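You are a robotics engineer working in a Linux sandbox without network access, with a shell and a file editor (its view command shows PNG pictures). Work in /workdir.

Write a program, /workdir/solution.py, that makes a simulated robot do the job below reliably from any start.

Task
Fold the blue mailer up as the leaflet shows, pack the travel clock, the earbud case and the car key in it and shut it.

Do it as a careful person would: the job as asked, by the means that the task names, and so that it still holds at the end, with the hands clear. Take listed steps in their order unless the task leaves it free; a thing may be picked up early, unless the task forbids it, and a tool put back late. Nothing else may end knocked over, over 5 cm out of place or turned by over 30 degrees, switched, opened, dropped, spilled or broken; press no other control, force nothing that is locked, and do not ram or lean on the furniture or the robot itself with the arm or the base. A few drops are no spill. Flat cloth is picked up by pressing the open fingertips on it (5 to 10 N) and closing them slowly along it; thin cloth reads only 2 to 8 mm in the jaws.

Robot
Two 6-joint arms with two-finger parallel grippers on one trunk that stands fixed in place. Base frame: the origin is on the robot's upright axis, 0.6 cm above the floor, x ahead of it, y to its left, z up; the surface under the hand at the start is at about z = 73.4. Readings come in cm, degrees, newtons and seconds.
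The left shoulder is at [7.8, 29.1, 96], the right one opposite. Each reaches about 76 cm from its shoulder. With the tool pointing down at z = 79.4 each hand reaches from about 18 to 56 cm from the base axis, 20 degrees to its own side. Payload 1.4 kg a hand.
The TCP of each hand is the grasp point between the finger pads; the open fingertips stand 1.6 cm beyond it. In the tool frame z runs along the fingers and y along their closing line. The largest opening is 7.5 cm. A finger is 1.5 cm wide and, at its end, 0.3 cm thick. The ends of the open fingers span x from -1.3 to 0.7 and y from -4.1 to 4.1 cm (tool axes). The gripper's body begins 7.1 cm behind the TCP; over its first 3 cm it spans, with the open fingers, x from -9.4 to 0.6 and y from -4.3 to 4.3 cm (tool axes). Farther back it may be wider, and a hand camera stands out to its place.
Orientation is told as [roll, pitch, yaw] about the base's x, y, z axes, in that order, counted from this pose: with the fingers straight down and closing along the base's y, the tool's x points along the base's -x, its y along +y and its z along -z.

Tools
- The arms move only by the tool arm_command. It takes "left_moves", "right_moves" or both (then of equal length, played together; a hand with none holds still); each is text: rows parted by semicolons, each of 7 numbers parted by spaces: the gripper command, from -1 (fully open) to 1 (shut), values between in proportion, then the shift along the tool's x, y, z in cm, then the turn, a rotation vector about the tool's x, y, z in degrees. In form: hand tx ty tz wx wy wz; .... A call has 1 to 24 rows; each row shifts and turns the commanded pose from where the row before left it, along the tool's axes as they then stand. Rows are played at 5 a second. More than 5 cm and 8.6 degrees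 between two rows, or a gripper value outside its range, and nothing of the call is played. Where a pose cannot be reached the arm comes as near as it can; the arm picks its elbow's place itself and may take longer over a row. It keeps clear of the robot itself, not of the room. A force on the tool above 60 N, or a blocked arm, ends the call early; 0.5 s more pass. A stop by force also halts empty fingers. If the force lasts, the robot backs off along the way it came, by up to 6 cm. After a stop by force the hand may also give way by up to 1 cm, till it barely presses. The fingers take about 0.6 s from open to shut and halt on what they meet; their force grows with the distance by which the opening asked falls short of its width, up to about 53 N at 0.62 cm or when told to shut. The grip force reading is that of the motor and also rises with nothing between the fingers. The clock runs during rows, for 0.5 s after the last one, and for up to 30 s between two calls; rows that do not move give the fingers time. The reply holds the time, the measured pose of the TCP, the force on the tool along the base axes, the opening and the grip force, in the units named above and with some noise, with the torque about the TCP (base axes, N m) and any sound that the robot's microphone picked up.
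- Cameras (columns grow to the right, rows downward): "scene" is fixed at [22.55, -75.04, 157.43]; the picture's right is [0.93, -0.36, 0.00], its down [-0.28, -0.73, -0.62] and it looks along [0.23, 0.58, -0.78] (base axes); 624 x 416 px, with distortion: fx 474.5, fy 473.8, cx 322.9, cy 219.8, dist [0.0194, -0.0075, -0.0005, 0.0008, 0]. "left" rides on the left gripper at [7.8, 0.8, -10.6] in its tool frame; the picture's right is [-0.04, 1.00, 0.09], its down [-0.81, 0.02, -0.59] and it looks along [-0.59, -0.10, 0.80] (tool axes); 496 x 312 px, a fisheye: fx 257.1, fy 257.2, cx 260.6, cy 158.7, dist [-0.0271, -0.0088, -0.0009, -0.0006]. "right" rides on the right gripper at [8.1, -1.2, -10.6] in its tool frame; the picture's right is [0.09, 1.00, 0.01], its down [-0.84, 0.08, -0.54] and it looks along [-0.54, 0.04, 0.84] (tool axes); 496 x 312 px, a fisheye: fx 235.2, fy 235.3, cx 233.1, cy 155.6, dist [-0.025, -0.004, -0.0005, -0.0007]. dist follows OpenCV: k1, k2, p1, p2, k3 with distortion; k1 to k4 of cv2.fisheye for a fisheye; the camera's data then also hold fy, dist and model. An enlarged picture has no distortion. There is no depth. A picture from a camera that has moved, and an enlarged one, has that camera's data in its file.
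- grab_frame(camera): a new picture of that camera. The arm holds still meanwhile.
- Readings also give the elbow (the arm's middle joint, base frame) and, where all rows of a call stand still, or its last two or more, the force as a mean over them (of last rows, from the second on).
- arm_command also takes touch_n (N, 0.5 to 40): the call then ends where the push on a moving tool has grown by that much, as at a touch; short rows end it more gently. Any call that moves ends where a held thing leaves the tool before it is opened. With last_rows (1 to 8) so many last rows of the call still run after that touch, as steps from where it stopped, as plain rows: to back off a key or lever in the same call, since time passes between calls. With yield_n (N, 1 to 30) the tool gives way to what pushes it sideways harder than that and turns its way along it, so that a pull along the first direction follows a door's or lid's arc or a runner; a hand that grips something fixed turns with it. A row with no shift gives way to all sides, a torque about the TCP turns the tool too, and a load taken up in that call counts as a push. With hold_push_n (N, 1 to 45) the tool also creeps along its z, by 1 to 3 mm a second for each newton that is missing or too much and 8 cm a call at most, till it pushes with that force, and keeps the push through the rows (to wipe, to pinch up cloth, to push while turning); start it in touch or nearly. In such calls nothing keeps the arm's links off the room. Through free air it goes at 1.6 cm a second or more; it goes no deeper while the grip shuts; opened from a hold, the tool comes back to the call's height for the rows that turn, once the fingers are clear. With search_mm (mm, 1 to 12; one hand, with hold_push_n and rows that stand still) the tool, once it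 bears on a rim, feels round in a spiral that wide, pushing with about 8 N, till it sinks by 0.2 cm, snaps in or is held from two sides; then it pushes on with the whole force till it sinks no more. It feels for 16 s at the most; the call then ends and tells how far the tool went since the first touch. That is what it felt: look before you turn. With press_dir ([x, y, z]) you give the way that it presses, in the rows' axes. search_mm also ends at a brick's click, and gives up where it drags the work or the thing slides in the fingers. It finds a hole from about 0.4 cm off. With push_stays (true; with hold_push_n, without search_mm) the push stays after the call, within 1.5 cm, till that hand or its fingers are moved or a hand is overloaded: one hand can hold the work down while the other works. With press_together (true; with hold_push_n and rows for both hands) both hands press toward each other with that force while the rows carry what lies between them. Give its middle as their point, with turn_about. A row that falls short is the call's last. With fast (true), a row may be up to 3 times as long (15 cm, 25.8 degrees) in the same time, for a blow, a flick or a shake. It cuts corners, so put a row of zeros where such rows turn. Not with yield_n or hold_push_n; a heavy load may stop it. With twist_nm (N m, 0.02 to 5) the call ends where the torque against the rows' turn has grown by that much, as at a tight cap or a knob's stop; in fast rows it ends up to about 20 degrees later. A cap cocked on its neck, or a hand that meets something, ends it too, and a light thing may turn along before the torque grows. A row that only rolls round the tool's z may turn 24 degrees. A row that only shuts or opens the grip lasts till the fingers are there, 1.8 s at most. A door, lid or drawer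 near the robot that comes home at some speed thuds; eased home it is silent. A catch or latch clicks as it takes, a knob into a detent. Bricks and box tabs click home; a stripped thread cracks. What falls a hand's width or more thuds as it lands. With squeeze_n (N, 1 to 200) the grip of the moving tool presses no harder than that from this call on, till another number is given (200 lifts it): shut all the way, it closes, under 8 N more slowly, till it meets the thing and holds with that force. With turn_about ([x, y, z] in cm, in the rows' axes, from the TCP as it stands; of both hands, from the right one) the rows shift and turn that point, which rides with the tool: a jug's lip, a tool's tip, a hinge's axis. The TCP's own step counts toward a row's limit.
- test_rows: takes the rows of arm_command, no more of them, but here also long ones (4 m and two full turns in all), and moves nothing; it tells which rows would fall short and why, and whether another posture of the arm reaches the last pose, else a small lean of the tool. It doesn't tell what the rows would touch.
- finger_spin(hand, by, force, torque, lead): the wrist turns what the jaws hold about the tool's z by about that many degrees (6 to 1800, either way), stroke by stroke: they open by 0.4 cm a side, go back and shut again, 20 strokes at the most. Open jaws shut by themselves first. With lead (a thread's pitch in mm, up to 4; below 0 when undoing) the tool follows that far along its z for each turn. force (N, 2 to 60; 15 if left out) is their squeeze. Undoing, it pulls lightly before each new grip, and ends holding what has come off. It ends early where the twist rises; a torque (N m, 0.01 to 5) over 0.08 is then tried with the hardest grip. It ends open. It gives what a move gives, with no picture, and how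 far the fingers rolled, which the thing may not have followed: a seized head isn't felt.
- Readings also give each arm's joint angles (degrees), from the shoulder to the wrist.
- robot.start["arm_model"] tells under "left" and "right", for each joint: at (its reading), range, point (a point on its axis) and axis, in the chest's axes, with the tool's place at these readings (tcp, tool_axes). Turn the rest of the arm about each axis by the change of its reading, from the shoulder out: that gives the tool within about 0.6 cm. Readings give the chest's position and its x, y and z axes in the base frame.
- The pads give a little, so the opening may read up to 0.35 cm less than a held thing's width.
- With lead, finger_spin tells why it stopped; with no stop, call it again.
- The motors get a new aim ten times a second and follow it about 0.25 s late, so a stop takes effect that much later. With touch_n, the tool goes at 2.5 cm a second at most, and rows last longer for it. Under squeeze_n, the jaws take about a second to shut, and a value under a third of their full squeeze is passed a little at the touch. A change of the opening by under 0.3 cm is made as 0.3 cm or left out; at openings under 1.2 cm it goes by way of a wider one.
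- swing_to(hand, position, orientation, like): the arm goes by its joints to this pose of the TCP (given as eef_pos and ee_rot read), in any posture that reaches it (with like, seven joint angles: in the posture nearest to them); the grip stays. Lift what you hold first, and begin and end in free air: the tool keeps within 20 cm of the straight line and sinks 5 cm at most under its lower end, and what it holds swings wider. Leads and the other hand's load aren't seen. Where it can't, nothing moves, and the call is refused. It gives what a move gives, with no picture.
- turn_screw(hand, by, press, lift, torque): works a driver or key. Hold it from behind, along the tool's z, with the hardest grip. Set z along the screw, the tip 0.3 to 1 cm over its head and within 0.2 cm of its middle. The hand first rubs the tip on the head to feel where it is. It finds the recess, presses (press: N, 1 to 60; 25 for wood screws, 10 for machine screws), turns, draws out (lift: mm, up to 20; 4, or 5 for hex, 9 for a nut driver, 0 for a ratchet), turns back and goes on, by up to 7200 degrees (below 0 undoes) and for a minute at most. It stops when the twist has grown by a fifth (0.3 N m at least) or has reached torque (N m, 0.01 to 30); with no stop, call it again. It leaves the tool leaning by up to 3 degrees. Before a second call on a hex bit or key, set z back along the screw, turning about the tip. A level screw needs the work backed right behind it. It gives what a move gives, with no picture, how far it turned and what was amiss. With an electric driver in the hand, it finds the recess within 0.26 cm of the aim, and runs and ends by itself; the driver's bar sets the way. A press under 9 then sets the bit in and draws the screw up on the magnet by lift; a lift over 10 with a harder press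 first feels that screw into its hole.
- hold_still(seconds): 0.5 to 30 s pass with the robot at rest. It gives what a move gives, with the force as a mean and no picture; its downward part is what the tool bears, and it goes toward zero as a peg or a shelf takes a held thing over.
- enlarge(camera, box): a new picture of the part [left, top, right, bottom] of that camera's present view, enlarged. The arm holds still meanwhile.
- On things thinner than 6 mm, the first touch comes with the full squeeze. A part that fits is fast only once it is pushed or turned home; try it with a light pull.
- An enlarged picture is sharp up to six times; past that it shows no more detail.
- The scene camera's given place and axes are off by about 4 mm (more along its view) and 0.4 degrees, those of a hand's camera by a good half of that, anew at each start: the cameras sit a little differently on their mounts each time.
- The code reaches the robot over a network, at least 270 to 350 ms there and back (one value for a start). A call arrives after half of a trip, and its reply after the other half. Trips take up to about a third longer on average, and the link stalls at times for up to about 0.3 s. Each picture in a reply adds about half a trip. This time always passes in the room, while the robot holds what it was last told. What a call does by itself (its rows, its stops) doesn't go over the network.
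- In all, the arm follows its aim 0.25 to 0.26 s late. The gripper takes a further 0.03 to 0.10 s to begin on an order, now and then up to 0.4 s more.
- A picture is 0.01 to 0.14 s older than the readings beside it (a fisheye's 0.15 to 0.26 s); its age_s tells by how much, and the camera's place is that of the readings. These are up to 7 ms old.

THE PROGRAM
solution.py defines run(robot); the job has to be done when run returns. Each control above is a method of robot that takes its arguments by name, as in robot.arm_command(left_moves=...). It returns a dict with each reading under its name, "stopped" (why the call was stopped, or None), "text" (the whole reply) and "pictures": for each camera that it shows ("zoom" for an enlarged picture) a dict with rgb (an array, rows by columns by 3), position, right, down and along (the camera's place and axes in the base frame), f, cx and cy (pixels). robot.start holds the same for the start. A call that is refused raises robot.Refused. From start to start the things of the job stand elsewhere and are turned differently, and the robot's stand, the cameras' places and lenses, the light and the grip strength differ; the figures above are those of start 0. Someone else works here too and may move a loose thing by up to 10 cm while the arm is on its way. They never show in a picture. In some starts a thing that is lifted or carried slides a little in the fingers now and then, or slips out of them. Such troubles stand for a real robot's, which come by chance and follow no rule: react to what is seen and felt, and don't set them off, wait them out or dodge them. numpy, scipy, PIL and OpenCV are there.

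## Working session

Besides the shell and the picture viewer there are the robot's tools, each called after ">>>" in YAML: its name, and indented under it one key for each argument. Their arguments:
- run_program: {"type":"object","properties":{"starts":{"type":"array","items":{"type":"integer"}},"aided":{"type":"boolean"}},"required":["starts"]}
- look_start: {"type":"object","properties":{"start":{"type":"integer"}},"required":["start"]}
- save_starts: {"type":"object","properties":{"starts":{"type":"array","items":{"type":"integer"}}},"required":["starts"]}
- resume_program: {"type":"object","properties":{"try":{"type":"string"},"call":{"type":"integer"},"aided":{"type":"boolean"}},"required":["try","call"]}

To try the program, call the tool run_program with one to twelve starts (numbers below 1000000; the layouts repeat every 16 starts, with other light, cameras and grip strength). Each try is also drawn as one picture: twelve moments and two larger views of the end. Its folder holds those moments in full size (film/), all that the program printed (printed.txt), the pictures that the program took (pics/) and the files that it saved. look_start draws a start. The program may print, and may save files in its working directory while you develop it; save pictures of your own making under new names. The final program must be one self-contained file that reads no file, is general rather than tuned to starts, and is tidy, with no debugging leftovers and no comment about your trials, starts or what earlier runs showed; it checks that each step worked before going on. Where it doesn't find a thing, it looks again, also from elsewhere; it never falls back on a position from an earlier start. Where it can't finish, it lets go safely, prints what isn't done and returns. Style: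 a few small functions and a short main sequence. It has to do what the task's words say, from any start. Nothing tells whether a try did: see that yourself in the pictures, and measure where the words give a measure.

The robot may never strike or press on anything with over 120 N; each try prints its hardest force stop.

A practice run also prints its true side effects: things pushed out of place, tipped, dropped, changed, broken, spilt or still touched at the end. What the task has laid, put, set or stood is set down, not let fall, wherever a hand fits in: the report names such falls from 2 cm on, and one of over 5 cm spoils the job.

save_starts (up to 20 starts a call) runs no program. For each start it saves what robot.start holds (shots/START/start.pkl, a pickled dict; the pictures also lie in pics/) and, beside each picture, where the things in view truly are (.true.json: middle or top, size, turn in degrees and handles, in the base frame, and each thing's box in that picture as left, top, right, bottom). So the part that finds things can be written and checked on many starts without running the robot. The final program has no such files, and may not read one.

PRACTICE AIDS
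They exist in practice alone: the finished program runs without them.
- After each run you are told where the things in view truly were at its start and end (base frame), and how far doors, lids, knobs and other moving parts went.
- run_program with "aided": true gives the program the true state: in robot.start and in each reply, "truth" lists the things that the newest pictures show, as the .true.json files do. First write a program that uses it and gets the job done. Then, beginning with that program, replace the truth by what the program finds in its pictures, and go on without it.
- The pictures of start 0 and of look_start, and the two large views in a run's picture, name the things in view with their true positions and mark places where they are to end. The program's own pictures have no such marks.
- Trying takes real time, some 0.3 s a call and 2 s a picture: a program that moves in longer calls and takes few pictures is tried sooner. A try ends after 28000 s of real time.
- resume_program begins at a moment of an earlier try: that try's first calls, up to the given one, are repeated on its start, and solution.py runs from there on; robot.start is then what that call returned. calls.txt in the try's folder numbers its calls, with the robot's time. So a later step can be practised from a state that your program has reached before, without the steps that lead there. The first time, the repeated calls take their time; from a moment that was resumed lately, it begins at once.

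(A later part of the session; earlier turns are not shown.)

```bash
cd /workdir && sed -n 1,620p solution.py
```

```text
"""Fold the blue mailer, pack the clock, the earbud case and the key in it, and shut it.

Lengths are in cm, angles in degrees, forces in N. Poses are 4 x 4 matrices. The mailer's frame has its origin in
the middle of its base, u along the front wall, v toward the lid and z up. The folding steps are written for a
left hand 'l' and a right hand 'r'; with Cell.mirrored set they are played as their mirror image.
"""
from collections import Counter, namedtuple
from contextlib import suppress
from functools import partial
from itertools import product

import cv2
import numpy as np
from scipy.ndimage import map_coordinates
from scipy.optimize import least_squares
from scipy.spatial import cKDTree
from scipy.spatial.transform import Rotation


class Stuck(Exception):
    """A step did not go as planned."""


# ---------------------------------------------------------------- geometry

MIRROR_X = np.diag([-1., 1, 1, 1])
MIRROR_Y = np.diag([1., -1, 1, 1])


def cs(angle):
    return np.array([np.cos(np.radians(angle)), np.sin(np.radians(angle))])


def unit(v):
    return np.asarray(v, float) / (np.linalg.norm(v, axis=-1, keepdims=True) + 1e-12)


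def pose(place=(0, 0, 0), turn=(0, 0, 0)):
    """A pose from a place and a rotation vector."""
    T = np.eye(4)
    T[:3, :3], T[:3, 3] = cv2.Rodrigues(np.radians(np.asarray(turn, float)))[0], place
    return T


def about(point, turn):
    """A turn about a point."""
    T = pose(point, turn)
    T[:3, 3] -= T[:3, :3] @ point
    return T


def looking(eye, target):
    """A frame at the eye with its z toward the target and its y level."""
    ray = unit(np.subtract(target, eye))
    T = pose(eye)
    T[:3, 1], T[:3, 2] = unit(np.cross([0, 0, 1], ray)), ray
    T[:3, 0] = np.cross(T[:3, 1], ray)
    return T


def inv(T):
    return np.linalg.inv(T)


def apply(T, points):
    return np.asarray(points, float) @ T[:3, :3].T + T[:3, 3]


def yaw_of(T):
    return np.degrees(np.arctan2(T[1, 0], T[0, 0]))


def numbers(T):
    """The shift and the rotation vector of a pose."""
    return np.concatenate([T[:3, 3], Rotation.from_matrix(T[:3, :3]).as_rotvec(degrees=True)])


def change(A, B):
    """The shift and the turn that lead from A to B, in the outer axes."""
    return np.concatenate([B[:3, 3] - A[:3, 3], numbers(B @ inv(A))[3:]])


def changed(A, by):
    return pose(by[:3]) @ about(A[:3, 3], by[3:]) @ A


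def distance(A, B):
    """How far and by what angle two poses are apart."""
    return np.linalg.norm(change(A, B).reshape(2, 3), axis=1)


# ---------------------------------------------------------------- the arm's model

HANDS = ('left', 'right')
SIDE = {'left': 1, 'right': -1}
DOWN = np.diag([-1., 1, -1, 1])
TIP = np.array([-.3, 0, 1.6])
LOWEST, HIGHEST = np.array([[-148, -88, 22, -88, 2, -118], [173, 118, 175, 88, 178, 118]])
STIFFNESS = np.array([206, 226, 257, 11, 11, 8.4])  # of the joints, N m per radian
# The left arm at the joint angles REST: axes, points on them, the links' masses and their centres, the tool.
REST = np.array([0, 0, 90, 90, 90, 0])
AXES = np.array([[0., 0, -1], [0, 1, 0], [0, 1, 0], [0, 1, 0], [1, 0, 0], [0, 0, 1]])
PIVOTS = np.array([[6, 30, 96], [8, 30, 96], [8, 30, 122.4], [32.5, 30, 128.4], [32.5, 30, 121], [32.5, 30, 121]])
MASSES = np.array([0, 1.4, 1, .45, .4, .6])
CENTRES = np.array([[6, 30, 96], [8, 30, 109], [20, 30, 127], [35, 30, 122], [32.5, 30, 118], [32, 30, 113]])
TOOL = pose([28.11, 30, 104.37]) @ DOWN
# Balls that fill the arm: (link, x, y, z, radius) at REST, and (finger, x, y, z, radius) in the tool's frame.
ARM_BALLS = np.array([(4, 32.5, 30, 121, 3.8), (3, 39.3, 30, 121, 4), (3, 32.5, 30, 128.4, 4.2)]
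                     + [(2, x, 30, 128.4, 3.6) for x in (27, 22, 17, 12)])
FINGER = [(-.3, 0, 1, .6), (-1.2, .3, -.5, 1.3), (-2, .7, -2.8, 2), (-2, 1.3, -5.3, 2.2), (-6.5, 1.3, -5.5, 2.4)]
TOOL_BALLS = np.array([(f, x, f * y, z, r) for f in (-1, 1) for x, y, z, r in FINGER]
                      + [(0, x, y, -7.7, 2.6) for x in (-1.5, -7.4) for y in (-2.3, 2.3)]
                      + [(0, -4.4, 0, -11, 3.2), (0, 3, 0, -12, 1), (0, 8.4, 0, -11.7, 2.2)])
RADII = np.r_[TOOL_BALLS[:, 4], ARM_BALLS[:, 4]]


def joints(hand, T):
    """The joint angles that give this pose of the tool."""
    if hand == 'right':
        T = MIRROR_Y @ T @ MIRROR_Y
    x, y, z, place = T[:3].T
    wrist = place - 16.63 * z - 4.39 * x - PIVOTS[0]
    swing = np.arctan2(wrist[1], wrist[0])
    out, side = np.array([np.cos(swing), np.sin(swing), 0]), np.array([-np.sin(swing), np.cos(swing), 0])
    pitch = np.arctan2(z @ out, z[2]) % (2 * np.pi)
    fifth = out * np.cos(pitch) - [0, 0, np.sin(pitch)]
    far, up = wrist @ out - 2 - 7.4 * np.sin(pitch), wrist[2] - 7.4 * np.cos(pitch)
    cosine = (far ** 2 + up ** 2 - 26.4 ** 2 - 25.22 ** 2) / (2 * 26.4 * 25.22)
    bend = np.arccos(np.clip(cosine, -1, 1)) - max(cosine - 1, 0)
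    shoulder = np.arctan2(far, up) - np.arctan2(25.22 * np.sin(bend), 26.4 + 25.22 * np.cos(bend))
    elbow = bend + np.arctan2(6, 24.5)
    return np.degrees([-swing, shoulder, elbow, pitch - shoulder - elbow, np.arccos(np.clip(-z @ side, -1, 1)),
                       np.arctan2(fifth @ y, fifth @ x)])


def links(q):
    """How each link of the left arm has moved from REST."""
    moves = [np.eye(4)]
    for axis, pivot, angle in zip(AXES, PIVOTS, q - REST):
        moves.append(moves[-1] @ about(pivot, axis * angle))
    return np.array(moves[1:])


def carried(moves, points):
    return np.einsum('nij,nj->ni', moves[:, :3, :3], points) + moves[:, :3, 3]


def tool_pose(hand, q):
    T = links(q)[-1] @ TOOL
    return MIRROR_Y @ T @ MIRROR_Y if hand == 'right' else T


def true_pose(hand, read, error):
    """Where the tool truly is. error holds the joints' offsets, their sag under load and the shoulder's offset."""
    q = joints(hand, read)
    moves = links(q)
    pivots, beyond = carried(moves, PIVOTS), np.triu(MASSES)
    axes = carried(moves, PIVOTS + AXES) - pivots
    lever = beyond @ carried(moves, CENTRES) - beyond.sum(1)[:, None] * pivots
    load = .0981 * (lever[:, 0] * axes[:, 1] - lever[:, 1] * axes[:, 0])
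    return pose(error[12:15]) @ about([30, 0, 80], error[15:18]) @ tool_pose(hand, q + error[:6] + error[6:12] * load) \
        @ inv(tool_pose(hand, q)) @ read


def pressing(hand, T, force):
    """The pose to command so that the soft joints press with this force when the fingertip is held at T."""
    if not np.any(force):
        return T
    q = joints(hand, T)
    A = tool_pose(hand, q)
    levers = np.array([apply(tool_pose(hand, q + .1 * d), TIP) - apply(A, TIP) for d in np.eye(6)]) / np.radians(10)
    return tool_pose(hand, q + np.degrees(levers @ force / STIFFNESS)) @ inv(A) @ T


def digging(hand, T, way):
    """How much harder the fingertip bears on the table for each newton of friction as it slides this way."""
    along, down = [apply(pressing(hand, T, force), TIP)[2] - apply(T, TIP)[2] for force in ([*way, 0], [0, 0, 1])]
    return along / down


def margin(hand, T, offsets=0):
    """How many degrees the joints stay within their limits."""
    q = joints(hand, T) - offsets
    return min((q - LOWEST).min(), (HIGHEST - q).min())


def eased(hand, T, need=3):
    """T, tilted about the fingertip as far as the joints' limits ask for."""
    for _ in range(16):
        now, tip = margin(hand, T), apply(T, TIP)
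        if now >= need:
            break
        slope = np.array([margin(hand, about(tip, turn) @ T) - now for turn in np.eye(3) * .2]) / .2
        T = about(tip, unit(slope) * min(1.5, (need + .2 - now) / (np.linalg.norm(slope) + 1e-6))) @ T
    return T


def balls(hand, T, gap):
    """The centres of the balls that fill an arm when its tool is at T."""
    arm = carried(links(joints(hand, T))[ARM_BALLS[:, 0].astype(int)], ARM_BALLS[:, 1:4]) * [1, SIDE[hand], 1]
    return np.vstack([apply(T, TOOL_BALLS[:, 1:4] + TOOL_BALLS[:, :1] * [0, gap / 2, 0]), arm])


def room_to_chest(B):
    """How far an arm's balls stay from the robot's chest and shoulders."""
    plate = np.linalg.norm(np.maximum(np.abs(B - [3, 0, 81.5]) - [14, 41, 3.5], 0), axis=1)
    shoulder = np.hypot(np.maximum(np.hypot(B[:, 0] - 6, np.abs(B[:, 1]) - 30) - 5.5, 0), np.maximum(B[:, 2] - 100, 0))
    return (np.minimum(plate, shoulder) - RADII).min()


def room_between(A, B):
    return (np.linalg.norm(A[:, None] - B, axis=2) - RADII - RADII[:, None]).min()


def between(hand, A, B, step, turn):
    """Poses on the way from A to B. Through a wide turn the tool goes round the way that the joints do."""
    by, (far, angle) = change(A, B), distance(A, B)
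    count = max(1, int(np.ceil(max(far / step, angle / turn))))
    shares = np.arange(1, count + 1) / count
    if angle < 40:
        return [changed(A, s * by) for s in shares]
    first, last, way = joints(hand, A), joints(hand, B), [A]
    for s in np.linspace(0, 1, count * 4 // 3 + 1)[1:-1]:
        T = tool_pose(hand, first + s * (last - first))
        T[:3, 3] = A[:3, 3] + s * by[:3]
        way += between(hand, way[-1], T, step, turn)
    return way[1:] + between(hand, way[-1], B, step, turn)


# ---------------------------------------------------------------- moving the arms

# A pose of the tool with the jaws' opening and the force with which the fingertip is to press.
Key = namedtuple('Key', 'pose gap push', defaults=(0, (0, 0, 0)))


def key(point, lean=(0, 0), head=-90, gap=0, finger=0, push=(0, 0, 0)):
    """A pose by its fingertips' place (finger +-1: one finger's), the tool's lean and the way its camera stands out."""
    T = pose(point, [-lean[1], lean[0], 0]) @ pose(turn=[0, 0, head + 180]) @ DOWN
    return Key(T @ pose(-TIP - [0, finger * gap / 2, 0]), gap, push)


def on(T, k):
    return k._replace(pose=T @ k.pose)


def shifted(k, *by):
    return on(pose(by), k)


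def opened(k, gap):
    return Key(k.pose, gap)


def drawn_back(k, by):
    return Key(k.pose @ pose([0, 0, -by]), k.gap)


class Arms:
    """Both arms, told and read in true poses of the base frame."""

    def __init__(self, robot):
        self.robot, self.reply, self.heard = robot, robot.start, ''
        self.aim = {h: Key(self.read(h), min(7.5, self.gap(h))) for h in HANDS}
        self.error = {'left': np.zeros(24), 'right': np.zeros(24), 'scene': np.zeros(6)}
        self.relax()

    def relax(self):
        """Add nothing to the commands for a load."""
        self.trim = {h: np.zeros(6) for h in HANDS}

    def read(self, hand):
        turn = Rotation.from_euler('xyz', self.reply[hand + '_ee_rot'], degrees=True).as_rotvec(degrees=True)
        return pose(self.reply[hand + '_eef_pos'], turn) @ DOWN

    def pose(self, hand):
        return true_pose(hand, self.read(hand), self.error[hand])

    def gap(self, hand):
        return max(0., self.reply[hand + '_finger_gap'])

    def command(self, hand, k):
        T = k.pose
        for _ in range(3):
            T = T @ inv(true_pose(hand, T, self.error[hand])) @ k.pose
        return eased(hand, changed(pressing(hand, T, k.push), self.trim[hand]))

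    def plan(self, hand, keys, step, turn):
        rows = [self.aim[hand]]
        for k in keys:
            way = between(hand, rows[-1].pose, self.command(hand, k), step, turn)
            rows += map(Key, [eased(hand, T) for T in way], np.linspace(rows[-1].gap, k.gap, len(way) + 1)[1:])
        if min(margin(hand, row.pose) for row in rows[1:]) < 0:
            raise Stuck('a pose is out of reach')
        return rows[1:]

    def move(self, paths, step=3, turn=8, wait=0, **options):
        """Lead each hand through its list of keys. Returns whether a touch that was asked for ended the move."""
        plans = {h: self.plan(h, keys, step, turn) for h, keys in paths.items()}
        todo = [{h: rows[min(i, len(rows) - 1)] for h, rows in plans.items()}
                for i in range(max(map(len, plans.values())) + wait)]
        while todo:
            todo = self.play(todo, options)
            stopped = self.reply['stopped'] or ''
            if 'as was asked' in stopped:
                return True
            if 'out of reach' in self.reply['text'] or stopped and 'left the tool' not in stopped:
                raise Stuck(stopped or 'the arm fell short')
        return False

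    def sync(self, hand):
        """In free air the tool rests at its commanded pose; bring the record of that pose in line with it."""
        off = change(self.aim[hand].pose, self.read(hand))
        share = 1 if (np.abs(off) > np.repeat([.5, 1.3], 3)).any() else .2
        self.aim[hand] = Key(changed(self.aim[hand].pose, share * off), self.aim[hand].gap)

    def play(self, todo, options):
        """Send as many rows as one call takes, and return those that are still to be played."""
        rows = [self.aim]
        for row in todo:
            last = rows[-1]
            count = int(max((distance(last[h].pose, k.pose) / [4.9, 8.5]).max() for h, k in row.items())) + 1
            rows += [{h: Key(changed(last[h].pose, change(last[h].pose, k.pose) * (i + 1) / count), k.gap)
                      for h, k in row.items()} for i in range(count)]
        done = min(24, len(rows) - 1)
        moves = {h + '_moves': '; '.join(row_text(a[h], b[h]) for a, b in zip(rows[:done], rows[1:])) for h in todo[0]}
        try:
            self.reply = self.robot.arm_command(**moves, **options)
        except self.robot.Refused as why:
            raise Stuck('the robot refused a move (%s)' % why) from None
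        self.heard += self.reply.get('heard') or ''
        if not self.reply['stopped'] and 'out of reach' not in self.reply['text']:
            self.aim = {**self.aim, **rows[done]}
            return rows[done + 1:]
        told = self.reply['text'].partition('stopped in row ')[2].split()
        if told and told[0].isdigit():
            done = min(done, int(told[0]))
        rest = [{**self.aim, **row} if self.reply['stopped'] else row for row in rows[done:]]  # a stop halts both arms
        self.aim = {**self.aim, **{h: Key(self.read(h), k.gap) for h, k in rest[0].items()}}
        return rest


def row_text(a, b):
    return ' '.join('%.4f' % v for v in (np.clip(1 - b.gap / 3.75, -1, 1), *numbers(inv(a.pose) @ b.pose)))


# ---------------------------------------------------------------- the mailer's model

Panel = namedtuple('Panel', 'parent pivot axis corners')


def cut_blank():
    """The panels of the flat blank. The names of the paired ones end in + or -, after the sign of their u."""
    def both(half):
        return np.array(half + [(-u, v) for u, v in half[::-1]])

    panels = {'base': Panel(None, (0, 0), (0, 0), both([(9.83, -5.9), (9.83, 5.9)])),
              'front': Panel('base', (0, -5.9), (-1, 0), both([(9.48, -12.19), (9.48, -5.9)])),
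              'back': Panel('base', (0, 5.9), (1, 0), both([(9.48, 5.9), (9.48, 12.21)])),
              'lid': Panel('back', (0, 12.21), (1, 0), both([(8.72, 12.21), (8.72, 23.67)])),
              'flap': Panel('lid', (0, 23.67), (1, 0),
                            both([(8.26, 23.67), (8.26, 27.3), (7.97, 28.35), (7.1, 29.18), (6.05, 29.43)]))}
    ear = np.array([(9.48, 6.24), (14.6, 6.24), (15.03, 6.66), (15.03, 10.44), (12.5, 11.84), (9.48, 12)])
    wing = [(8.69, 12.54), (9.6, 12.67), (10.6, 13.08), (11.7, 13.95), (13, 15.45),
            (14.14, 17.38), (14.14, 21.15), (8.69, 23.03)]
    for sign, s in (('+', 1), ('-', -1)):
        for name, parent, corners in (
                ('front ear', 'front', ear[::-1] * [1, -1]), ('back ear', 'back', ear), ('wing', 'lid', wing),
                ('outer', 'base', [(9.83, -6.06), (16.12, -6.06), (16.12, 6.06), (9.83, 6.06)]),
                ('top', 'outer' + sign, [(16.12, -5.66), (16.82, -5.63), (16.82, 5.63), (16.12, 5.66)]),
                ('inner', 'top' + sign, [(16.82, -5.63), (22.96, -5.32), (22.96, 5.32), (16.82, 5.63)])):
            panels[name + sign] = Panel(parent, (s * corners[0][0], 0), (0, -s), (np.array(corners) * [s, 1])[::s])
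    return panels


def rim_of(corners, spacing):
    """Points along a polygon, each with its outward normal."""
    points, normals = [], []
    for a, b in zip(corners, np.roll(corners, -1, 0)):
        count = max(1, round(np.linalg.norm(b - a) / spacing))
        points += [[*(a + (b - a) * (i + .5) / count), 0] for i in range(count)]
        normals += [unit([b[1] - a[1], a[0] - b[0], 0])] * count
    return np.array(points), np.array(normals)


def outside(corners, points):
    """How far points lie outside a convex polygon; negative within it."""
    normals = unit((np.roll(corners, -1, 0) - corners)[:, ::-1] * [1, -1])
    return (points[..., :2] @ normals.T - (corners * normals).sum(1)).max(-1)


def outline_of(panels):
    """Points along the cut edge of the flat blank, each with its outward normal."""
    points, normals = map(np.vstack, zip(*[rim_of(p.corners, .4) for p in panels]))
    free = np.min([outside(p.corners, points + d * normals) for p in panels for d in (.2, .9)], 0) > .1
    return points[free], normals[free]


def fill_of(corners):
    grid = np.array(list(product(range(-23, 24), range(-12, 30), [0])))
    return np.vstack([grid[outside(corners, grid) < -.3], rim_of(corners, 1)[0]])


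def turn_of(panel):
    """The parts of a hinge's turn that go with 1, with its angle's cosine and with its sine."""
    none, quarter, half = [about([*panel.pivot, 0], np.array([*panel.axis, 0]) * angle) for angle in (0, 90, 180)]
    return np.dstack([none + half, none - half, 2 * quarter - none - half]) / 2


PANELS = cut_blank()
HINGES = list(PANELS)[1:]
TURNS = {name: turn_of(PANELS[name]) for name in HINGES}
OUTLINE, OUTWARD = outline_of(PANELS.values())
FILL = {name: fill_of(p.corners) for name, p in PANELS.items()}


def folded(angles):
    """Where the angles of the hinges, in their order, take the panels."""
    frames = {'base': np.eye(4)}
    for name, angle in zip(HINGES, np.radians(angles)):
        frames[name] = frames[PANELS[name].parent] @ (TURNS[name] @ [1, np.cos(angle), np.sin(angle)])
    return np.array(list(frames.values()))


def fold(name, angles):
    return folded([angles.get(hinge, 0) for hinge in HINGES])[list(PANELS).index(name)]


def spot(name, angles, *point):
    """A point of the flat blank after folding; angles lists those of the hinges from the base out to its panel."""
    chain = [name]
    while len(chain) < len(angles):
        chain.insert(0, PANELS[chain[0]].parent)
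    return apply(fold(name, dict(zip(chain, angles))), point)


# ---------------------------------------------------------------- pictures

def given_pose(data):
    axes = np.transpose([data[k] for k in ('right', 'down', 'along')])
    return pose(data['position'], Rotation.from_matrix(axes).as_rotvec(degrees=True))


class Picture:
    """A picture with its lens, and the readings of the arms as it was taken."""

    def __init__(self, arms, camera, box=None):
        reply = arms.robot.grab_frame(camera=camera) if box is None else arms.robot.enlarge(camera=camera, box=box)
        self.camera, self.data = camera, reply['pictures'][camera if box is None else 'zoom']
        self.hands = {h: Key(arms.read(h), arms.gap(h)) for h in HANDS}
        self.given = given_pose(self.data)
        self.pose = self.placed(arms.error[camera])

    def placed(self, error):
        """The camera's true pose, given the errors of its arm and of its mount."""
        T = self.given @ pose(error[-6:-3], error[-3:])
        if self.camera == 'scene':
            return T
        read = self.hands[self.camera].pose
        return true_pose(self.camera, read, error) @ inv(read) @ T

    def pixels(self, points, camera_pose=None):
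        d = self.data
        x, y, z = np.moveaxis(apply(inv(self.pose if camera_pose is None else camera_pose), points), -1, 0)
        if d.get('model') == 'fisheye':
            off = np.hypot(x, y) + 1e-9
            angle = np.minimum(np.arctan2(off, z), 1.5)
            gain = angle * np.polyval([*d['dist'][::-1], 1], angle ** 2) / off
        else:
            z = np.maximum(z, .1)
            square, (k1, k2) = np.minimum((x * x + y * y) / z ** 2, 1), d.get('dist', (0, 0))[:2]
            gain = (1 + k1 * square + k2 * square ** 2) / z
        return np.stack([d['cx'] + d['f'] * gain * x, d['cy'] + d.get('fy', d['f']) * gain * y], -1)

    def shows(self, point):
        """Whether the line of sight to a point passes clear of both arms."""
        B = np.array([balls(hand, k.pose, k.gap) for hand, k in self.hands.items()]) - self.pose[:3, 3]
        ray = unit(point - self.pose[:3, 3])
        return not ((B @ ray > 3) & (np.linalg.norm(np.cross(B, ray), axis=2) < RADII + .3)).any()

    def colours(self, blur=.7):
        return cv2.GaussianBlur(self.data['rgb'].astype(np.float32), (0, 0), blur)


def blueness(rgb):
    return (rgb[..., 2] - rgb[..., 0]) / (rgb[..., 2] + rgb[..., 0] + 20)


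def redness(rgb):
    return (rgb[..., 0] + 8) / (rgb[..., 1] + 8)


def against_table(rgb):
    """Each pixel's brightness and hue relative to the table, which is taken to be the warmest wide area in view."""
    blue, shown = blueness(rgb), (blueness(rgb) < .1) & (rgb.max(-1) > 30)
    table = np.median(rgb[shown & (blue <= np.quantile(blue[shown], .35))], 0) if shown.any() else 255
    logs = np.log((rgb + 8) / (table + 8))
    return logs.mean(-1), logs - logs.mean(-1, keepdims=True)


def like_table(rgb):
    light, hue = against_table(rgb)
    return np.hypot(np.linalg.norm(hue, axis=-1) / .11, np.maximum(light / .45, -light / .8)) < 1


def sample(image, pixels):
    return map_coordinates(image, [pixels[..., 1], pixels[..., 0]], order=1)


def laid_on(picture, plane, half, scale):
    """The picture laid on a plane, rows along the plane's x and columns along its y; black where it shows nothing."""
    xs, ys = [np.arange(-h * scale, h * scale + 1) / scale for h in half]
    pixels = picture.pixels(apply(plane, np.stack(np.broadcast_arrays(xs[:, None], ys, 0), -1))).astype(np.float32)
    return cv2.remap(picture.colours(), pixels, None, cv2.INTER_LINEAR)


# ---------------------------------------------------------------- the flat blank as a calibration target

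# Usual sizes of an arm's errors: joint offsets, joint sag, the shoulder's shift and turn, the camera mount's.
ERROR_SIZES = np.r_[[2] * 6, .3, .3, .3, 1, 1, 1, [1] * 6, [.2] * 6]


def find_blank(pictures, z):
    """The rough pose of the flat blank, or None: its shape is slid over what is blue as seen from above."""
    middle, half = np.array([40, 0]), np.array([60, 90])
    maps = [laid_on(p, pose([*middle, z]), half, 1) for p in pictures]
    card, table = sum(blueness(rgb) > .2 for rgb in maps), sum(map(like_table, maps))
    votes = (card - table) / np.maximum(1, card + table)
    found = []
    for yaw in range(-180, 180, 3):
        shape = np.zeros((63, 63), np.float32)
        for p in PANELS.values():
            corners = p.corners @ pose(turn=[0, 0, yaw])[:2, :2].T + 31
            cv2.fillConvexPoly(shape, np.int32(corners[:, ::-1] * 16), 1, shift=4)
        match = cv2.matchTemplate(votes.astype(np.float32), shape, cv2.TM_CCORR) / shape.sum()
        found.append((match.max(), yaw, *np.unravel_index(match.argmax(), match.shape)))
    match, yaw, *cell = max(found)
    return pose([*(middle - half + cell + 31), z], [0, 0, yaw]) if match > .45 else None


def sight_blank(picture, blank, reaches):
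    """The camera's pose in the blank's frame, from its outline, and weights that tell how sure that is; or None."""
    rgb, camera, points = picture.colours(), inv(blank) @ picture.pose, OUTLINE + [0, 0, .15]
    planes = blueness(rgb), rgb[..., 0], rgb[..., 1]
    for reach in reaches:
        at = picture.pixels(points, camera)
        across = unit((picture.pixels(points + .1 * np.cross([0, 0, 1], OUTWARD), camera) - at)[:, ::-1] * [-1, 1])
        steps = np.arange(-reach - 2, reach + 2.1, .25)
        blue, red, green = [sample(plane, at[:, None] + steps[:, None] * across[:, None]) for plane in planes]
        card_to_table = (blue[:, :-16] > .1) & (blue[:, 16:] < .04) & (red[:, 16:] > .85 * green[:, :-16])
        drop = (blue[:, 5:-11] - blue[:, 11:-5]) * card_to_table
        seen = drop.max(1) > .08
        if seen.sum() < 70:
            return None
        edge = at + steps[8:-8][drop.argmax(1)][:, None] * across

        def misses(x):
            off = picture.pixels(points[seen], camera @ pose(x[:3], x[3:])) - edge[seen]
            return np.r_[(off * across[seen]).sum(1), x * reach / 30]
        fit = least_squares(misses, np.zeros(6), loss='soft_l1', f_scale=reach / 6, max_nfev=8)
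        camera = camera @ pose(fit.x[:3], fit.x[3:])
    if np.median(np.abs(fit.fun)) > .6:
        return None
    spread = 3 * inv(fit.jac.T @ fit.jac) + np.diag([.04] * 3 + [.12] * 3) ** 2
    return camera, inv(np.linalg.cholesky(spread))


def fit_errors(arms, pictures, blank, reaches):
    """Set the errors of arms and cameras so that all pictures agree. Returns the blank's pose and the share that do."""
    sights = [(p, *s) for p in pictures if (s := sight_blank(p, blank, reaches))]

    def parts(x):
        return {'left': x[:24], 'right': x[24:48], 'scene': x[48:54]}, blank @ pose(x[54:57], [0, 0, x[57]])

    def misses(x):
        error, M = parts(x)
        return np.r_[np.ravel([weights @ numbers(inv(M @ camera) @ p.placed(error[p.camera]))
                               for p, camera, weights in sights]),
                     x / np.r_[ERROR_SIZES, ERROR_SIZES, .4, .4, .8, .4, .4, .4, 5, 5, 2, 10]]
    x = np.r_[arms.error['left'], arms.error['right'], arms.error['scene'], 0, 0, 0, 0]
    slopes = (np.array([misses(x + .01 * d) for d in np.eye(58)]) - misses(x)).T / .01
    fit = least_squares(misses, x, lambda _: slopes.copy(), loss='soft_l1', f_scale=2, max_nfev=30)
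    arms.error, blank = parts(fit.x)
    for p in pictures:
        p.pose = p.placed(arms.error[p.camera])
    return blank, (np.abs(fit.fun[:-58]).reshape(-1, 6).max(1) < 6).sum() / len(pictures)


# ---------------------------------------------------------------- the mailer's state from pictures

# Points round each panel; for each point its panel and the next point; and which quarter centimetres a panel covers.
RINGS = [np.vstack([np.linspace([*a, 0], [*b, 0], int(np.linalg.norm(b - a) / 1.6) + 1, endpoint=False)
                    for a, b in zip(p.corners, np.roll(p.corners, -1, 0))]) for p in PANELS.values()]
RING_ENDS = np.cumsum([0] + [len(ring) for ring in RINGS])
OWNER = np.repeat(np.arange(len(RINGS)), np.diff(RING_ENDS))
FOLLOWER = np.concatenate([np.roll(np.arange(a, b), -1) for a, b in zip(RING_ENDS, RING_ENDS[1:])])
WITHIN = np.array([outside(p.corners, np.dstack(np.mgrid[-128:128, -128:128] + .5) / 4) < 0 for p in PANELS.values()])
SWINGS = {'front': (0, 105), 'back': (0, 110), 'lid': (-35, 95), 'flap': (-10, 115), 'wing': (-30, 125),
          'front ear': (-60, 120), 'back ear': (-90, 120), 'outer': (0, 91), 'top': (0, 100), 'inner': (-5, 125)}
CHAINS = (('back', 'lid'), ('lid', 'flap'), ('outer+', 'inner+'), ('outer-', 'inner-'))
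# A state is the mailer's x, y and yaw, followed by the angles of its hinges.
STATE = ['x', 'y', 'yaw'] + HINGES
LEAST, MOST = np.transpose([SWINGS.get(name.rstrip('+-'), (-999, 999)) for name in STATE])


def state_of(box, angles):
    return np.array([*box[:2, 3], yaw_of(box), *map(angles.get, HINGES)])


class Evidence:
    """Pictures, all turned toward the mailer and brought to one scale, against which a state can be scored."""
    SCALE, HALF = 5, 40

    def __init__(self, pictures, middle, level):
        self.level, self.eyes = level, np.array([p.pose[:3, 3] for p in pictures])
        self.lenses, self.blue, self.edges = map(np.array, zip(*[self.study(p, middle) for p in pictures]))

    def study(self, picture, middle):
        """The projection, how much each pixel speaks for card, and the edges there with their angles doubled."""
        T = looking(picture.pose[:3, 3], middle)
        far = np.linalg.norm(middle - T[:3, 3])
```

>>> run_program:
  starts: [56,57,58,59,60,61,62,63,64,65,66,67]

```text
start 56: the program ran to its end; ended at 1656 s after 886 calls; force stops 0; side effects: none; picture: runs/100_start56/film.png
truly, at the start (base frame, cm): blue mailer middle [40.1, 9.6, 73.5], turned -112.0 degrees; travel clock middle [52.6, 41.3, 74.2], turned -87.0 degrees; blue mailer inside top [40.5, 9.4, 73.7], turned -112.0 degrees; earbud case middle [25.8, 42.6, 74.5], turned -94.0 degrees; car key middle [44.0, -30.2, 74.2], turned -148.0 degrees; blue mailer right front ear middle [27.3, 1.7, 73.5], turned to -0.0 degrees (shut 90.0, open 0.0); blue mailer right wall top middle [33.9, -5.7, 73.5], turned to 0.0 degrees (shut 90.0, open 0.0); blue mailer right outer wall middle [35.2, -2.5, 73.5], turned to -0.0 degrees (shut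 90.0, open 0.0); blue mailer right inner wall middle [32.6, -8.9, 73.5], turned to 0.0 degrees (shut 90.0, open 0.0); blue mailer front wall middle [31.8, 13.0, 73.5], turned to 0.0 degrees (shut 90.0, open 0.0); blue mailer right back ear middle [43.8, -5.0, 73.5], turned to 0.0 degrees (shut 90.0, open 0.0); blue mailer left front ear middle [36.5, 24.2, 73.5], turned to -0.0 degrees (shut 90.0, open 0.0); blue mailer back wall middle [48.5, 6.1, 73.5], turned to -0.0 degrees (shut 90.0, open 0.0); blue mailer left outer wall middle [45.1, 21.6, 73.5], turned to -0.0 degrees (shut 90.0, open 0.0); blue mailer left wall top middle [46.4, 24.8, 73.5], turned to 0.0 degrees (shut 90.0, open 0.0); blue mailer left inner wall middle [47.7, 28.0, 73.5], turned to 0.0 degrees (shut 90.0, open 0.0)
truly, at the end (base frame, cm): blue mailer middle [40.1, -0.5, 73.5], turned -94.0 degrees; blue mailer right wall top middle [39.4, -10.0, 79.9], turned to 81.7 degrees (shut 90.0, open 0.0); blue mailer left wall top middle [40.8, 9.0, 79.9], turned to 81.7 degrees (shut 90.0, open 0.0); blue mailer right outer wall middle [39.4, -10.3, 76.7], turned to 89.6 degrees (shut 90.0, open 0.0); blue mailer right lid wing middle [39.5, -9.1, 77.2], turned to 91.7 degrees (shut 90.0, open 0.0); blue mailer right inner wall middle [39.4, -9.6, 76.8], turned to 97.6 degrees (shut 90.0, open 0.0); blue mailer left outer wall middle [40.8, 9.3, 76.7], turned to 89.6 degrees (shut 90.0, open 0.0); blue mailer left inner wall middle [40.7, 8.6, 76.8], turned to 97.6 degrees (shut 90.0, open 0.0); blue mailer lid middle [40.1, -0.5, 79.6], turned to 91.1 degrees (shut 90.0, open 0.0); blue mailer front wall middle [34.2, -0.1, 76.6], turned to 89.2 degrees (shut 90.0, open 0.0); blue mailer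 tuck flap middle [34.5, -0.1, 76.5], turned to 88.5 degrees (shut 90.0, open 0.0); blue mailer back wall middle [45.9, -0.9, 76.7], turned to 91.2 degrees (shut 90.0, open 0.0)
truly, parts that move: blue mailer right front ear turns from 90 (shut) to 0 (open) degrees: -0 at the start, -0 to 165.9 on the way, 89.5 at the end; blue mailer right wall top turns from 90 (shut) to 0 (open) degrees: 0 at the start, -0.9 to 92.8 on the way, 81.7 at the end; blue mailer right outer wall turns from 90 (shut) to 0 (open) degrees: -0 at the start, -0 to 90.4 on the way, 89.6 at the end; blue mailer right inner wall turns from 90 (shut) to 0 (open) degrees: 0 at the start, 0 to 112.1 on the way, 97.6 at the end; blue mailer front wall turns from 90 (shut) to 0 (open) degrees: 0 at the start, 0 to 91.2 on the way, 89.2 at the end; blue mailer right back ear turns from 90 (shut) to 0 (open) degrees: 0 at the start, -78.9 to 160.9 on the way, 89.5 at the end; blue mailer left front ear turns from 90 (shut) to 0 (open) degrees: -0 at the start, -0.1 to 165.5 on the way, 89.5 at the end; blue mailer back wall turns from 90 (shut) to 0 (open) degrees: -0 at the start, -0.1 to 161.9 on the way, 91.2 at the end
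To pack the earbud case: the earbud case is not in the jaws
To pack the earbud case: the earbud case has moved
To pack the earbud case: the earbud case has moved
To pack the earbud case: the earbud case has moved
To pack the earbud case: the earbud case has moved
The mailer is folded, packed and shut.

start 57: the program ran to its end; ended at 1489 s after 763 calls; force stops 0; side effects: none; picture: runs/100_start57/film.png
truly, at the start (base frame, cm): blue mailer middle [45.7, -8.9, 74.5], turned -32.0 degrees; travel clock middle [33.7, 18.9, 75.3], turned 125.0 degrees; blue mailer inside top [45.9, -8.6, 74.7], turned -32.0 degrees; earbud case middle [45.5, 25.3, 75.5], turned 83.0 degrees; car key middle [28.8, -40.8, 75.2], turned -50.0 degrees; blue mailer front wall middle [40.9, -16.5, 74.5], turned to 0.0 degrees (shut 90.0, open 0.0); blue mailer left front ear middle [30.7, -10.0, 74.5], turned to -0.0 degrees (shut 90.0, open 0.0); blue mailer left inner wall middle [28.9, 1.7, 74.5], turned to 0.0 degrees (shut 90.0, open 0.0); blue mailer left wall top middle [31.8, -0.1, 74.5], turned to 0.0 degrees (shut 90.0, open 0.0); blue mailer left outer wall middle [34.7, -2.0, 74.5], turned to -0.0 degrees (shut 90.0, open 0.0); blue mailer right front ear middle [51.2, -22.9, 74.5], turned to -0.0 degrees (shut 90.0, open 0.0); blue mailer left back ear middle [40.2, 5.1, 74.5], turned to 0.0 degrees (shut 90.0, open 0.0); blue mailer right outer wall middle [56.7, -15.8, 74.5], turned to -0.0 degrees (shut 90.0, open 0.0); blue mailer left lid wing middle [46.0, 12.2, 74.5], turned to 0.0 degrees (shut 90.0, open 0.0); blue mailer back wall middle [50.6, -1.2, 74.5], turned to -0.0 degrees (shut 90.0, open 0.0); blue mailer right wall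 top middle [59.7, -17.7, 74.5], turned to 0.0 degrees (shut 90.0, open 0.0)
truly, at the end (base frame, cm): blue mailer right wall top middle [42.0, -9.4, 80.9], turned to 77.5 degrees (shut 90.0, open 0.0); blue mailer left wall top middle [41.4, 9.7, 80.9], turned to 84.1 degrees (shut 90.0, open 0.0); blue mailer right outer wall middle [42.0, -9.7, 77.7], turned to 89.7 degrees (shut 90.0, open 0.0); blue mailer right lid wing middle [42.0, -8.4, 78.3], turned to 92.8 degrees (shut 90.0, open 0.0); blue mailer right inner wall middle [42.0, -9.0, 77.9], turned to 101.7 degrees (shut 90.0, open 0.0); blue mailer left outer wall middle [41.4, 10.0, 77.7], turned to 89.6 degrees (shut 90.0, open 0.0); blue mailer left lid wing middle [41.5, 8.7, 78.3], turned to 92.9 degrees (shut 90.0, open 0.0); blue mailer left inner wall middle [41.5, 9.3, 77.8], turned to 95.2 degrees (shut 90.0, open 0.0); blue mailer lid middle [41.8, 0.1, 80.6], turned to 91.3 degrees (shut 90.0, open 0.0); blue mailer front wall middle [35.8, 0.0, 77.7], turned to 89.4 degrees (shut 90.0, open 0.0); blue mailer back wall middle [47.6, 0.3, 77.7], turned to 91.0 degrees (shut 90.0, open 0.0)
truly, parts that move: blue mailer front wall turns from 90 (shut) to 0 (open) degrees: 0 at the start, 0 to 91.2 on the way, 89.4 at the end; blue mailer left front ear turns from 90 (shut) to 0 (open) degrees: -0 at the start, -0 to 166.7 on the way, 89.5 at the end; blue mailer left inner wall turns from 90 (shut) to 0 (open) degrees: 0 at the start, 0 to 110.7 on the way, 95.2 at the end; blue mailer left wall top turns from 90 (shut) to 0 (open) degrees: 0 at the start, -2.6 to 88.4 on the way, 84.1 at the end; blue mailer left outer wall turns from 90 (shut) to 0 (open) degrees: -0 at the start,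 -0 to 90.2 on the way, 89.6 at the end; blue mailer right front ear turns from 90 (shut) to 0 (open) degrees: -0 at the start, -0 to 164 on the way, 89.5 at the end; blue mailer left back ear turns from 90 (shut) to 0 (open) degrees: 0 at the start, -78.9 to 163.3 on the way, 89.5 at the end; blue mailer right outer wall turns from 90 (shut) to 0 (open) degrees: -0 at the start, -0 to 90.4 on the way, 89.7 at the end
The mailer is folded, packed and shut.

start 58: the program ran to its end; ended at 1396 s after 737 calls; force stops 0; side effects: none; picture: runs/100_start58/film.png
truly, at the start (base frame, cm): blue mailer middle [33.4, -5.0, 73.8], turned -154.0 degrees; travel clock middle [43.1, 26.6, 74.6], turned -70.0 degrees; blue mailer inside top [33.6, -5.3, 73.9], turned -154.0 degrees; earbud case middle [24.6, -55.1, 74.6], turned -145.0 degrees; car key middle [26.9, 30.9, 74.5], turned -154.0 degrees; blue mailer back wall middle [37.5, -13.1, 73.8], turned to -0.0 degrees (shut 90.0, open 0.0); blue mailer lid middle [41.4, -21.1, 73.8], turned to -0.0 degrees (shut 90.0, open 0.0); blue mailer right lid wing middle [31.5, -26.0, 73.8], turned to 0.0 degrees (shut 90.0, open 0.0); blue mailer right back ear middle [26.5, -18.4, 73.8], turned to 0.0 degrees (shut 90.0, open 0.0); blue mailer tuck flap middle [45.2, -28.7, 73.8], turned to -0.0 degrees (shut 90.0, open 0.0); blue mailer right outer wall middle [21.8, -10.8, 73.8], turned to -0.0 degrees (shut 90.0, open 0.0); blue mailer left lid wing middle [51.3, -16.2, 73.8], turned to 0.0 degrees (shut 90.0, open 0.0); blue mailer right wall top middle [18.7, -12.3, 73.8], turned to -0.0 degrees (shut 90.0, open 0.0); blue mailer left back ear middle [48.2, -7.6, 73.8], turned to 0.0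 degrees (shut 90.0, open 0.0); blue mailer front wall middle [29.4, 3.1, 73.8], turned to 0.0 degrees (shut 90.0, open 0.0); blue mailer right inner wall middle [15.6, -13.8, 73.8], turned to 0.0 degrees (shut 90.0, open 0.0)
truly, at the end (base frame, cm): blue mailer middle [39.6, -0.2, 73.8], turned -93.0 degrees; blue mailer right wall top middle [39.1, -9.7, 80.1], turned to 80.2 degrees (shut 90.0, open 0.0); blue mailer left wall top middle [40.1, 9.3, 80.1], turned to 79.9 degrees (shut 90.0, open 0.0); blue mailer right outer wall middle [39.1, -10.1, 77.0], turned to 89.6 degrees (shut 90.0, open 0.0); blue mailer right inner wall middle [39.1, -9.4, 77.1], turned to 99.0 degrees (shut 90.0, open 0.0); blue mailer left outer wall middle [40.1, 9.6, 77.0], turned to 89.6 degrees (shut 90.0, open 0.0); blue mailer left lid wing middle [40.1, 8.4, 77.5], turned to 92.3 degrees (shut 90.0, open 0.0); blue mailer left inner wall middle [40.0, 8.9, 77.1], turned to 99.4 degrees (shut 90.0, open 0.0); blue mailer lid middle [39.6, -0.2, 79.8], turned to 91.1 degrees (shut 90.0, open 0.0); blue mailer front wall middle [33.6, 0.1, 76.9], turned to 89.2 degrees (shut 90.0, open 0.0)
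truly, parts that move: blue mailer back wall turns from 90 (shut) to 0 (open) degrees: -0 at the start, -0 to 161.9 on the way, 91.2 at the end; blue mailer lid turns from 90 (shut) to 0 (open) degrees: -0 at the start, -35.8 to 91.1 on the way, 91.1 at the end; blue mailer right lid wing turns from 90 (shut) to 0 (open) degrees: 0 at the start, 0 to 172 on the way, 91.9 at the end; blue mailer right back ear turns from 90 (shut) to 0 (open) degrees: 0 at the start, -78.9 to 159.4 on the way, 89.5 at the end; blue mailer tuck flap turns from 90 (shut) to 0 (open) degrees: -0 at the start, -41.2 to 112.8 on the way, 88.5 at the end; blue mailer right outer wall turns from 90 (shut) to 0 (open) degrees: -0 at the start, -0 to 90.3 on the way, 89.6 at the end; blue mailer left lid wing turns from 90 (shut) to 0 (open) degrees: 0 at the start, -1.1 to 172 on the way, 92.3 at the end; blue mailer right wall top turns from 90 (shut) to 0 (open) degrees: -0 at the start, -1.6 to 80.6 on the way, 80.2 at the end
The mailer is folded, packed and shut.

start 59: the program ran to its end; ended at 1536 s after 844 calls; force stops 0; side effects: none; picture: runs/100_start59/film.png
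truly, at the start (base frame, cm): blue mailer middle [45.9, -11.2, 73.2], turned 137.0 degrees; travel clock middle [58.8, 10.3, 73.9], turned -103.0 degrees; blue mailer inside top [45.7, -11.5, 73.3], turned 137.0 degrees; earbud case middle [44.0, -40.5, 74.1], turned 80.0 degrees; car key middle [39.7, 19.7, 73.9], turned -140.0 degrees; blue mailer right inner wall middle [31.3, 2.3, 73.2], turned to -0.0 degrees (shut 90.0, open 0.0); blue mailer lid middle [33.7, -24.4, 73.2], turned to -0.0 degrees (shut 90.0, open 0.0); blue mailer right wall top middle [33.9, 0.0, 73.2], turned to -0.0 degrees (shut 90.0, open 0.0); blue mailer right lid wing middle [25.6, -16.9, 73.2], turned to -0.0 degrees (shut 90.0, open 0.0); blue mailer back wall middle [39.8, -17.9, 73.2], turned to -0.0 degrees (shut 90.0, open 0.0); blue mailer tuck flap middle [27.9, -30.6, 73.2], turned to -0.0 degrees (shut 90.0, open 0.0); blue mailer right outer wall middle [36.4, -2.4, 73.2], turned to -0.0 degrees (shut 90.0, open 0.0); blue mailer right back ear middle [31.0, -9.5, 73.2], turned to -0.0 degrees (shut 90.0, open 0.0); blue mailer left lid wing middle [41.8, -31.9, 73.2], turned to 0.0 degrees (shut 90.0, open 0.0); blue mailer right front ear middle [43.1, 3.5, 73.2], turned to -0.0 degrees (shut 90.0, open 0.0); blue mailer left back ear middle [48.8, -26.0, 73.2], turned to 0.0 degrees (shut 90.0, open 0.0)
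truly, at the end (base frame, cm): blue mailer middle [42.0, -0.1, 73.2], turned -92.0 degrees; blue mailer right wall top middle [41.6, -9.6, 79.6], turned to 81.4 degrees (shut 90.0, open 0.0); blue mailer left wall top middle [42.3, 9.4, 79.6], turned to 80.7 degrees (shut 90.0, open 0.0); blue mailer right outer wall middle [41.6, -10.0, 76.4], turned to 89.6 degrees (shut 90.0, open 0.0); blue mailer right lid wing middle [41.7, -8.8, 76.9], turned to 91.5 degrees (shut 90.0, open 0.0); blue mailer right inner wall middle [41.6, -9.3, 76.5], turned to 97.9 degrees (shut 90.0, open 0.0); blue mailer left outer wall middle [42.3, 9.7, 76.4], turned to 89.6 degrees (shut 90.0, open 0.0); blue mailer left lid wing middle [42.3, 8.4, 76.9], turned to 93.1 degrees (shut 90.0, open 0.0); blue mailer left inner wall middle [42.3, 9.0, 76.5], turned to 98.6 degrees (shut 90.0, open 0.0); blue mailer lid middle [42.0, -0.1, 79.3], turned to 91.1 degrees (shut 90.0, open 0.0); blue mailer front wall middle [36.0, 0.1, 76.3], turned to 89.2 degrees (shut 90.0, open 0.0); blue mailer tuck flap middle [36.3, 0.1, 76.2], turned to 88.5 degrees (shut 90.0, open 0.0); blue mailer back wall middle [47.8, -0.3, 76.4], turned to 91.2 degrees (shut 90.0, open 0.0)
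truly, parts that move: blue mailer right inner wall turns from 90 (shut) to 0 (open) degrees: -0 at the start, -0 to 109.6 on the way, 97.9 at the end; blue mailer lid turns from 90 (shut) to 0 (open) degrees: -0 at the start, -34.2 to 91.1 on the way, 91.1 at the end; blue mailer right wall top turns from 90 (shut) to 0 (open) degrees: -0 at the start, -1.2 to 94.2 on the way, 81.4 at the end; blue mailer right lid wing turns from 90 (shut) to 0 (open) degrees: -0 at the start, -0 to 172 on the way, 91.5 at the end; blue mailer back wall turns from 90 (shut) to 0 (open) degrees: -0 at the start, -0 to 161.8 on the way, 91.2 at the end; blue mailer tuck flap turns from 90 (shut) to 0 (open) degrees: -0 at the start, -41.2 to 114.2 on the way, 88.5 at the end; blue mailer right outer wall turns from 90 (shut) to 0 (open) degrees: -0 at the start, -0.6 to 90.4 on the way, 89.6 at the end; blue mailer right back ear turns from 90 (shut) to 0 (open) degrees: -0 at the start, -78.9 to 159.6 on the way, 89.5 at the end
To pack the car key: the car key is not in the jaws
To pack the car key: the car key has moved
The mailer is folded, packed and shut.

start 60: the program ran to its end; ended at 1575 s after 803 calls; force stops 0; side effects: none; picture: runs/100_start60/film.png
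truly, at the start (base frame, cm): blue mailer middle [32.7, -16.3, 73.8], turned -70.0 degrees; travel clock middle [51.1, 13.7, 74.6], turned 74.0 degrees; blue mailer inside top [33.1, -16.1, 74.0], turned -70.0 degrees; earbud case middle [36.9, 17.1, 74.7], turned 121.0 degrees; car key middle [32.8, -40.7, 74.5], turned 161.0 degrees; blue mailer left inner wall middle [25.8, 2.4, 73.8], turned to 0.0 degrees (shut 90.0, open 0.0); blue mailer left wall top middle [27.0, -0.8, 73.8], turned to 0.0 degrees (shut 90.0, open 0.0); blue mailer left outer wall middle [28.2, -4.1, 73.8], turned to -0.0 degrees (shut 90.0, open 0.0); blue mailer right front ear middle [28.6, -30.7, 73.8], turned to -0.0 degrees (shut 90.0, open 0.0); blue mailer right outer wall middle [37.3, -28.4, 73.8], turned to -0.0 degrees (shut 90.0, open 0.0); blue mailer front wall middle [24.3, -19.4, 73.8], turned to 0.0 degrees (shut 90.0, open 0.0); blue mailer right wall top middle [38.5, -31.7, 73.8], turned to 0.0 degrees (shut 90.0, open 0.0); blue mailer left back ear middle [36.9, -1.8, 73.8], turned to 0.0 degrees (shut 90.0, open 0.0); blue mailer left front ear middle [20.2, -8.0, 73.8], turned to -0.0 degrees (shut 90.0, open 0.0); blue mailer right inner wall middle [39.7, -34.9, 73.8], turned to 0.0 degrees (shut 90.0, open 0.0); blue mailer right back ear middle [45.3, -24.5, 73.8], turned to 0.0 degrees (shut 90.0, open 0.0)
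truly, at the end (base frame, cm): blue mailer left wall top middle [39.9, 9.5, 80.2], turned to 81.1 degrees (shut 90.0, open 0.0); blue mailer right wall top middle [41.0, -9.5, 80.2], turned to 82.1 degrees (shut 90.0, open 0.0); blue mailer left outer wall middle [39.9, 9.8, 77.0], turned to 89.6 degrees (shut 90.0, open 0.0); blue mailer right outer wall middle [41.0, -9.8, 77.0], turned to 89.6 degrees (shut 90.0, open 0.0); blue mailer left inner wall middle [39.9, 9.1, 77.1], turned to 98.2 degrees (shut 90.0, open 0.0); blue mailer right lid wing middle [41.0, -8.6, 77.6], turned to 92.4 degrees (shut 90.0, open 0.0); blue mailer right inner wall middle [41.0, -9.1, 77.1], turned to 97.2 degrees (shut 90.0, open 0.0); blue mailer lid middle [40.5, 0.0, 79.9], turned to 91.1 degrees (shut 90.0, open 0.0); blue mailer front wall middle [34.5, -0.4, 77.0], turned to 89.2 degrees (shut 90.0, open 0.0); blue mailer back wall middle [46.3, 0.4, 77.0], turned to 91.2 degrees (shut 90.0, open 0.0)
truly, parts that move: blue mailer left inner wall turns from 90 (shut) to 0 (open) degrees: 0 at the start, 0 to 109 on the way, 98.2 at the end; blue mailer left wall top turns from 90 (shut) to 0 (open) degrees: 0 at the start, -1.6 to 93.6 on the way, 81.1 at the end; blue mailer left outer wall turns from 90 (shut) to 0 (open) degrees: -0 at the start, -0.1 to 90.4 on the way, 89.6 at the end; blue mailer right front ear turns from 90 (shut) to 0 (open) degrees: -0 at the start, -0 to 163.5 on the way, 89.5 at the end; blue mailer right outer wall turns from 90 (shut) to 0 (open) degrees: -0 at the start, -0 to 90.4 on the way, 89.6 at the end; blue mailer front wall turns from 90 (shut) to 0 (open) degrees: 0 at the start, 0 to 91.2 on the way, 89.2 at the end; blue mailer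 right wall top turns from 90 (shut) to 0 (open) degrees: 0 at the start, 0 to 99.4 on the way, 82.1 at the end; blue mailer left back ear turns from 90 (shut) to 0 (open) degrees: 0 at the start, -78.9 to 161.3 on the way, 89.5 at the end
The mailer is folded, packed and shut.

start 61: the program ran to its end; ended at 1506 s after 792 calls; force stops 0; side effects: none; picture: runs/100_start61/film.png
truly, at the start (base frame, cm): blue mailer middle [40.8, 1.5, 75.0], turned -86.0 degrees; travel clock middle [44.5, -29.0, 75.7], turned -151.0 degrees; blue mailer inside top [41.2, 1.6, 75.1], turned -86.0 degrees; earbud case middle [36.4, 42.0, 75.8], turned 107.0 degrees; car key middle [43.4, 33.3, 75.7], turned -76.0 degrees; blue mailer left inner wall middle [39.5, 21.4, 75.0], turned to 0.0 degrees (shut 90.0, open 0.0); blue mailer left wall top middle [39.8, 18.0, 75.0], turned to 0.0 degrees (shut 90.0, open 0.0); blue mailer left outer wall middle [40.0, 14.5, 75.0], turned to -0.0 degrees (shut 90.0, open 0.0); blue mailer left front ear middle [31.1, 13.1, 75.0], turned to -0.0 degrees (shut 90.0, open 0.0); blue mailer left back ear middle [48.9, 14.2, 75.0], turned to 0.0 degrees (shut 90.0, open 0.0); blue mailer front wall middle [31.8, 1.0, 75.0], turned to 0.0 degrees (shut 90.0, open 0.0); blue mailer left lid wing middle [58.1, 13.7, 75.0], turned to 0.0 degrees (shut 90.0, open 0.0); blue mailer right inner wall middle [42.0, -18.3, 75.0], turned to 0.0 degrees (shut 90.0, open 0.0); blue mailer back wall middle [49.8, 2.1, 75.0], turned to -0.0 degrees (shut 90.0, open 0.0); blue mailer right wall top middle [41.8, -14.9, 75.0], turned to 0.0 degrees (shut 90.0, open 0.0); blue mailer right front ear middle [32.6, -11.1, 75.0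], turned to -0.0 degrees (shut 90.0, open 0.0)
truly, at the end (base frame, cm): blue mailer right wall top middle [41.2, -9.0, 81.3], turned to 81.8 degrees (shut 90.0, open 0.0); blue mailer left wall top middle [40.1, 10.0, 81.3], turned to 81.7 degrees (shut 90.0, open 0.0); blue mailer right outer wall middle [41.2, -9.3, 78.1], turned to 89.6 degrees (shut 90.0, open 0.0); blue mailer left outer wall middle [40.1, 10.4, 78.1], turned to 89.6 degrees (shut 90.0, open 0.0); blue mailer right lid wing middle [41.2, -8.0, 78.7], turned to 92.9 degrees (shut 90.0, open 0.0); blue mailer right inner wall middle [41.2, -8.6, 78.3], turned to 97.5 degrees (shut 90.0, open 0.0); blue mailer left inner wall middle [40.2, 9.6, 78.3], turned to 97.6 degrees (shut 90.0, open 0.0); blue mailer lid middle [40.7, 0.5, 81.0], turned to 91.1 degrees (shut 90.0, open 0.0); blue mailer front wall middle [34.7, 0.2, 78.1], turned to 89.2 degrees (shut 90.0, open 0.0); blue mailer back wall middle [46.5, 0.9, 78.1], turned to 91.2 degrees (shut 90.0, open 0.0)
truly, parts that move: blue mailer left inner wall turns from 90 (shut) to 0 (open) degrees: 0 at the start, 0 to 109.1 on the way, 97.6 at the end; blue mailer left wall top turns from 90 (shut) to 0 (open) degrees: 0 at the start, 0 to 99.1 on the way, 81.7 at the end; blue mailer left outer wall turns from 90 (shut) to 0 (open) degrees: -0 at the start, -0 to 90.4 on the way, 89.6 at the end; blue mailer left front ear turns from 90 (shut) to 0 (open) degrees: -0 at the start, -0 to 164.7 on the way, 89.5 at the end; blue mailer left back ear turns from 90 (shut) to 0 (open) degrees: 0 at the start, -78.8 to 161.8 on the way, 89.5 at the end; blue mailer front wall turns from 90 (shut) to 0 (open) degrees: 0 at the start, 0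 to 91.2 on the way, 89.2 at the end; blue mailer left lid wing turns from 90 (shut) to 0 (open) degrees: 0 at the start, 0 to 172 on the way, 92.1 at the end; blue mailer right inner wall turns from 90 (shut) to 0 (open) degrees: 0 at the start, 0 to 108.7 on the way, 97.5 at the end
To pack the earbud case: the earbud case has moved
To pack the earbud case: the earbud case is not in the jaws
The mailer is folded, packed and shut.

start 62: the program ran to its end; ended at 1375 s after 729 calls; force stops 0; side effects: none; picture: runs/100_start62/film.png
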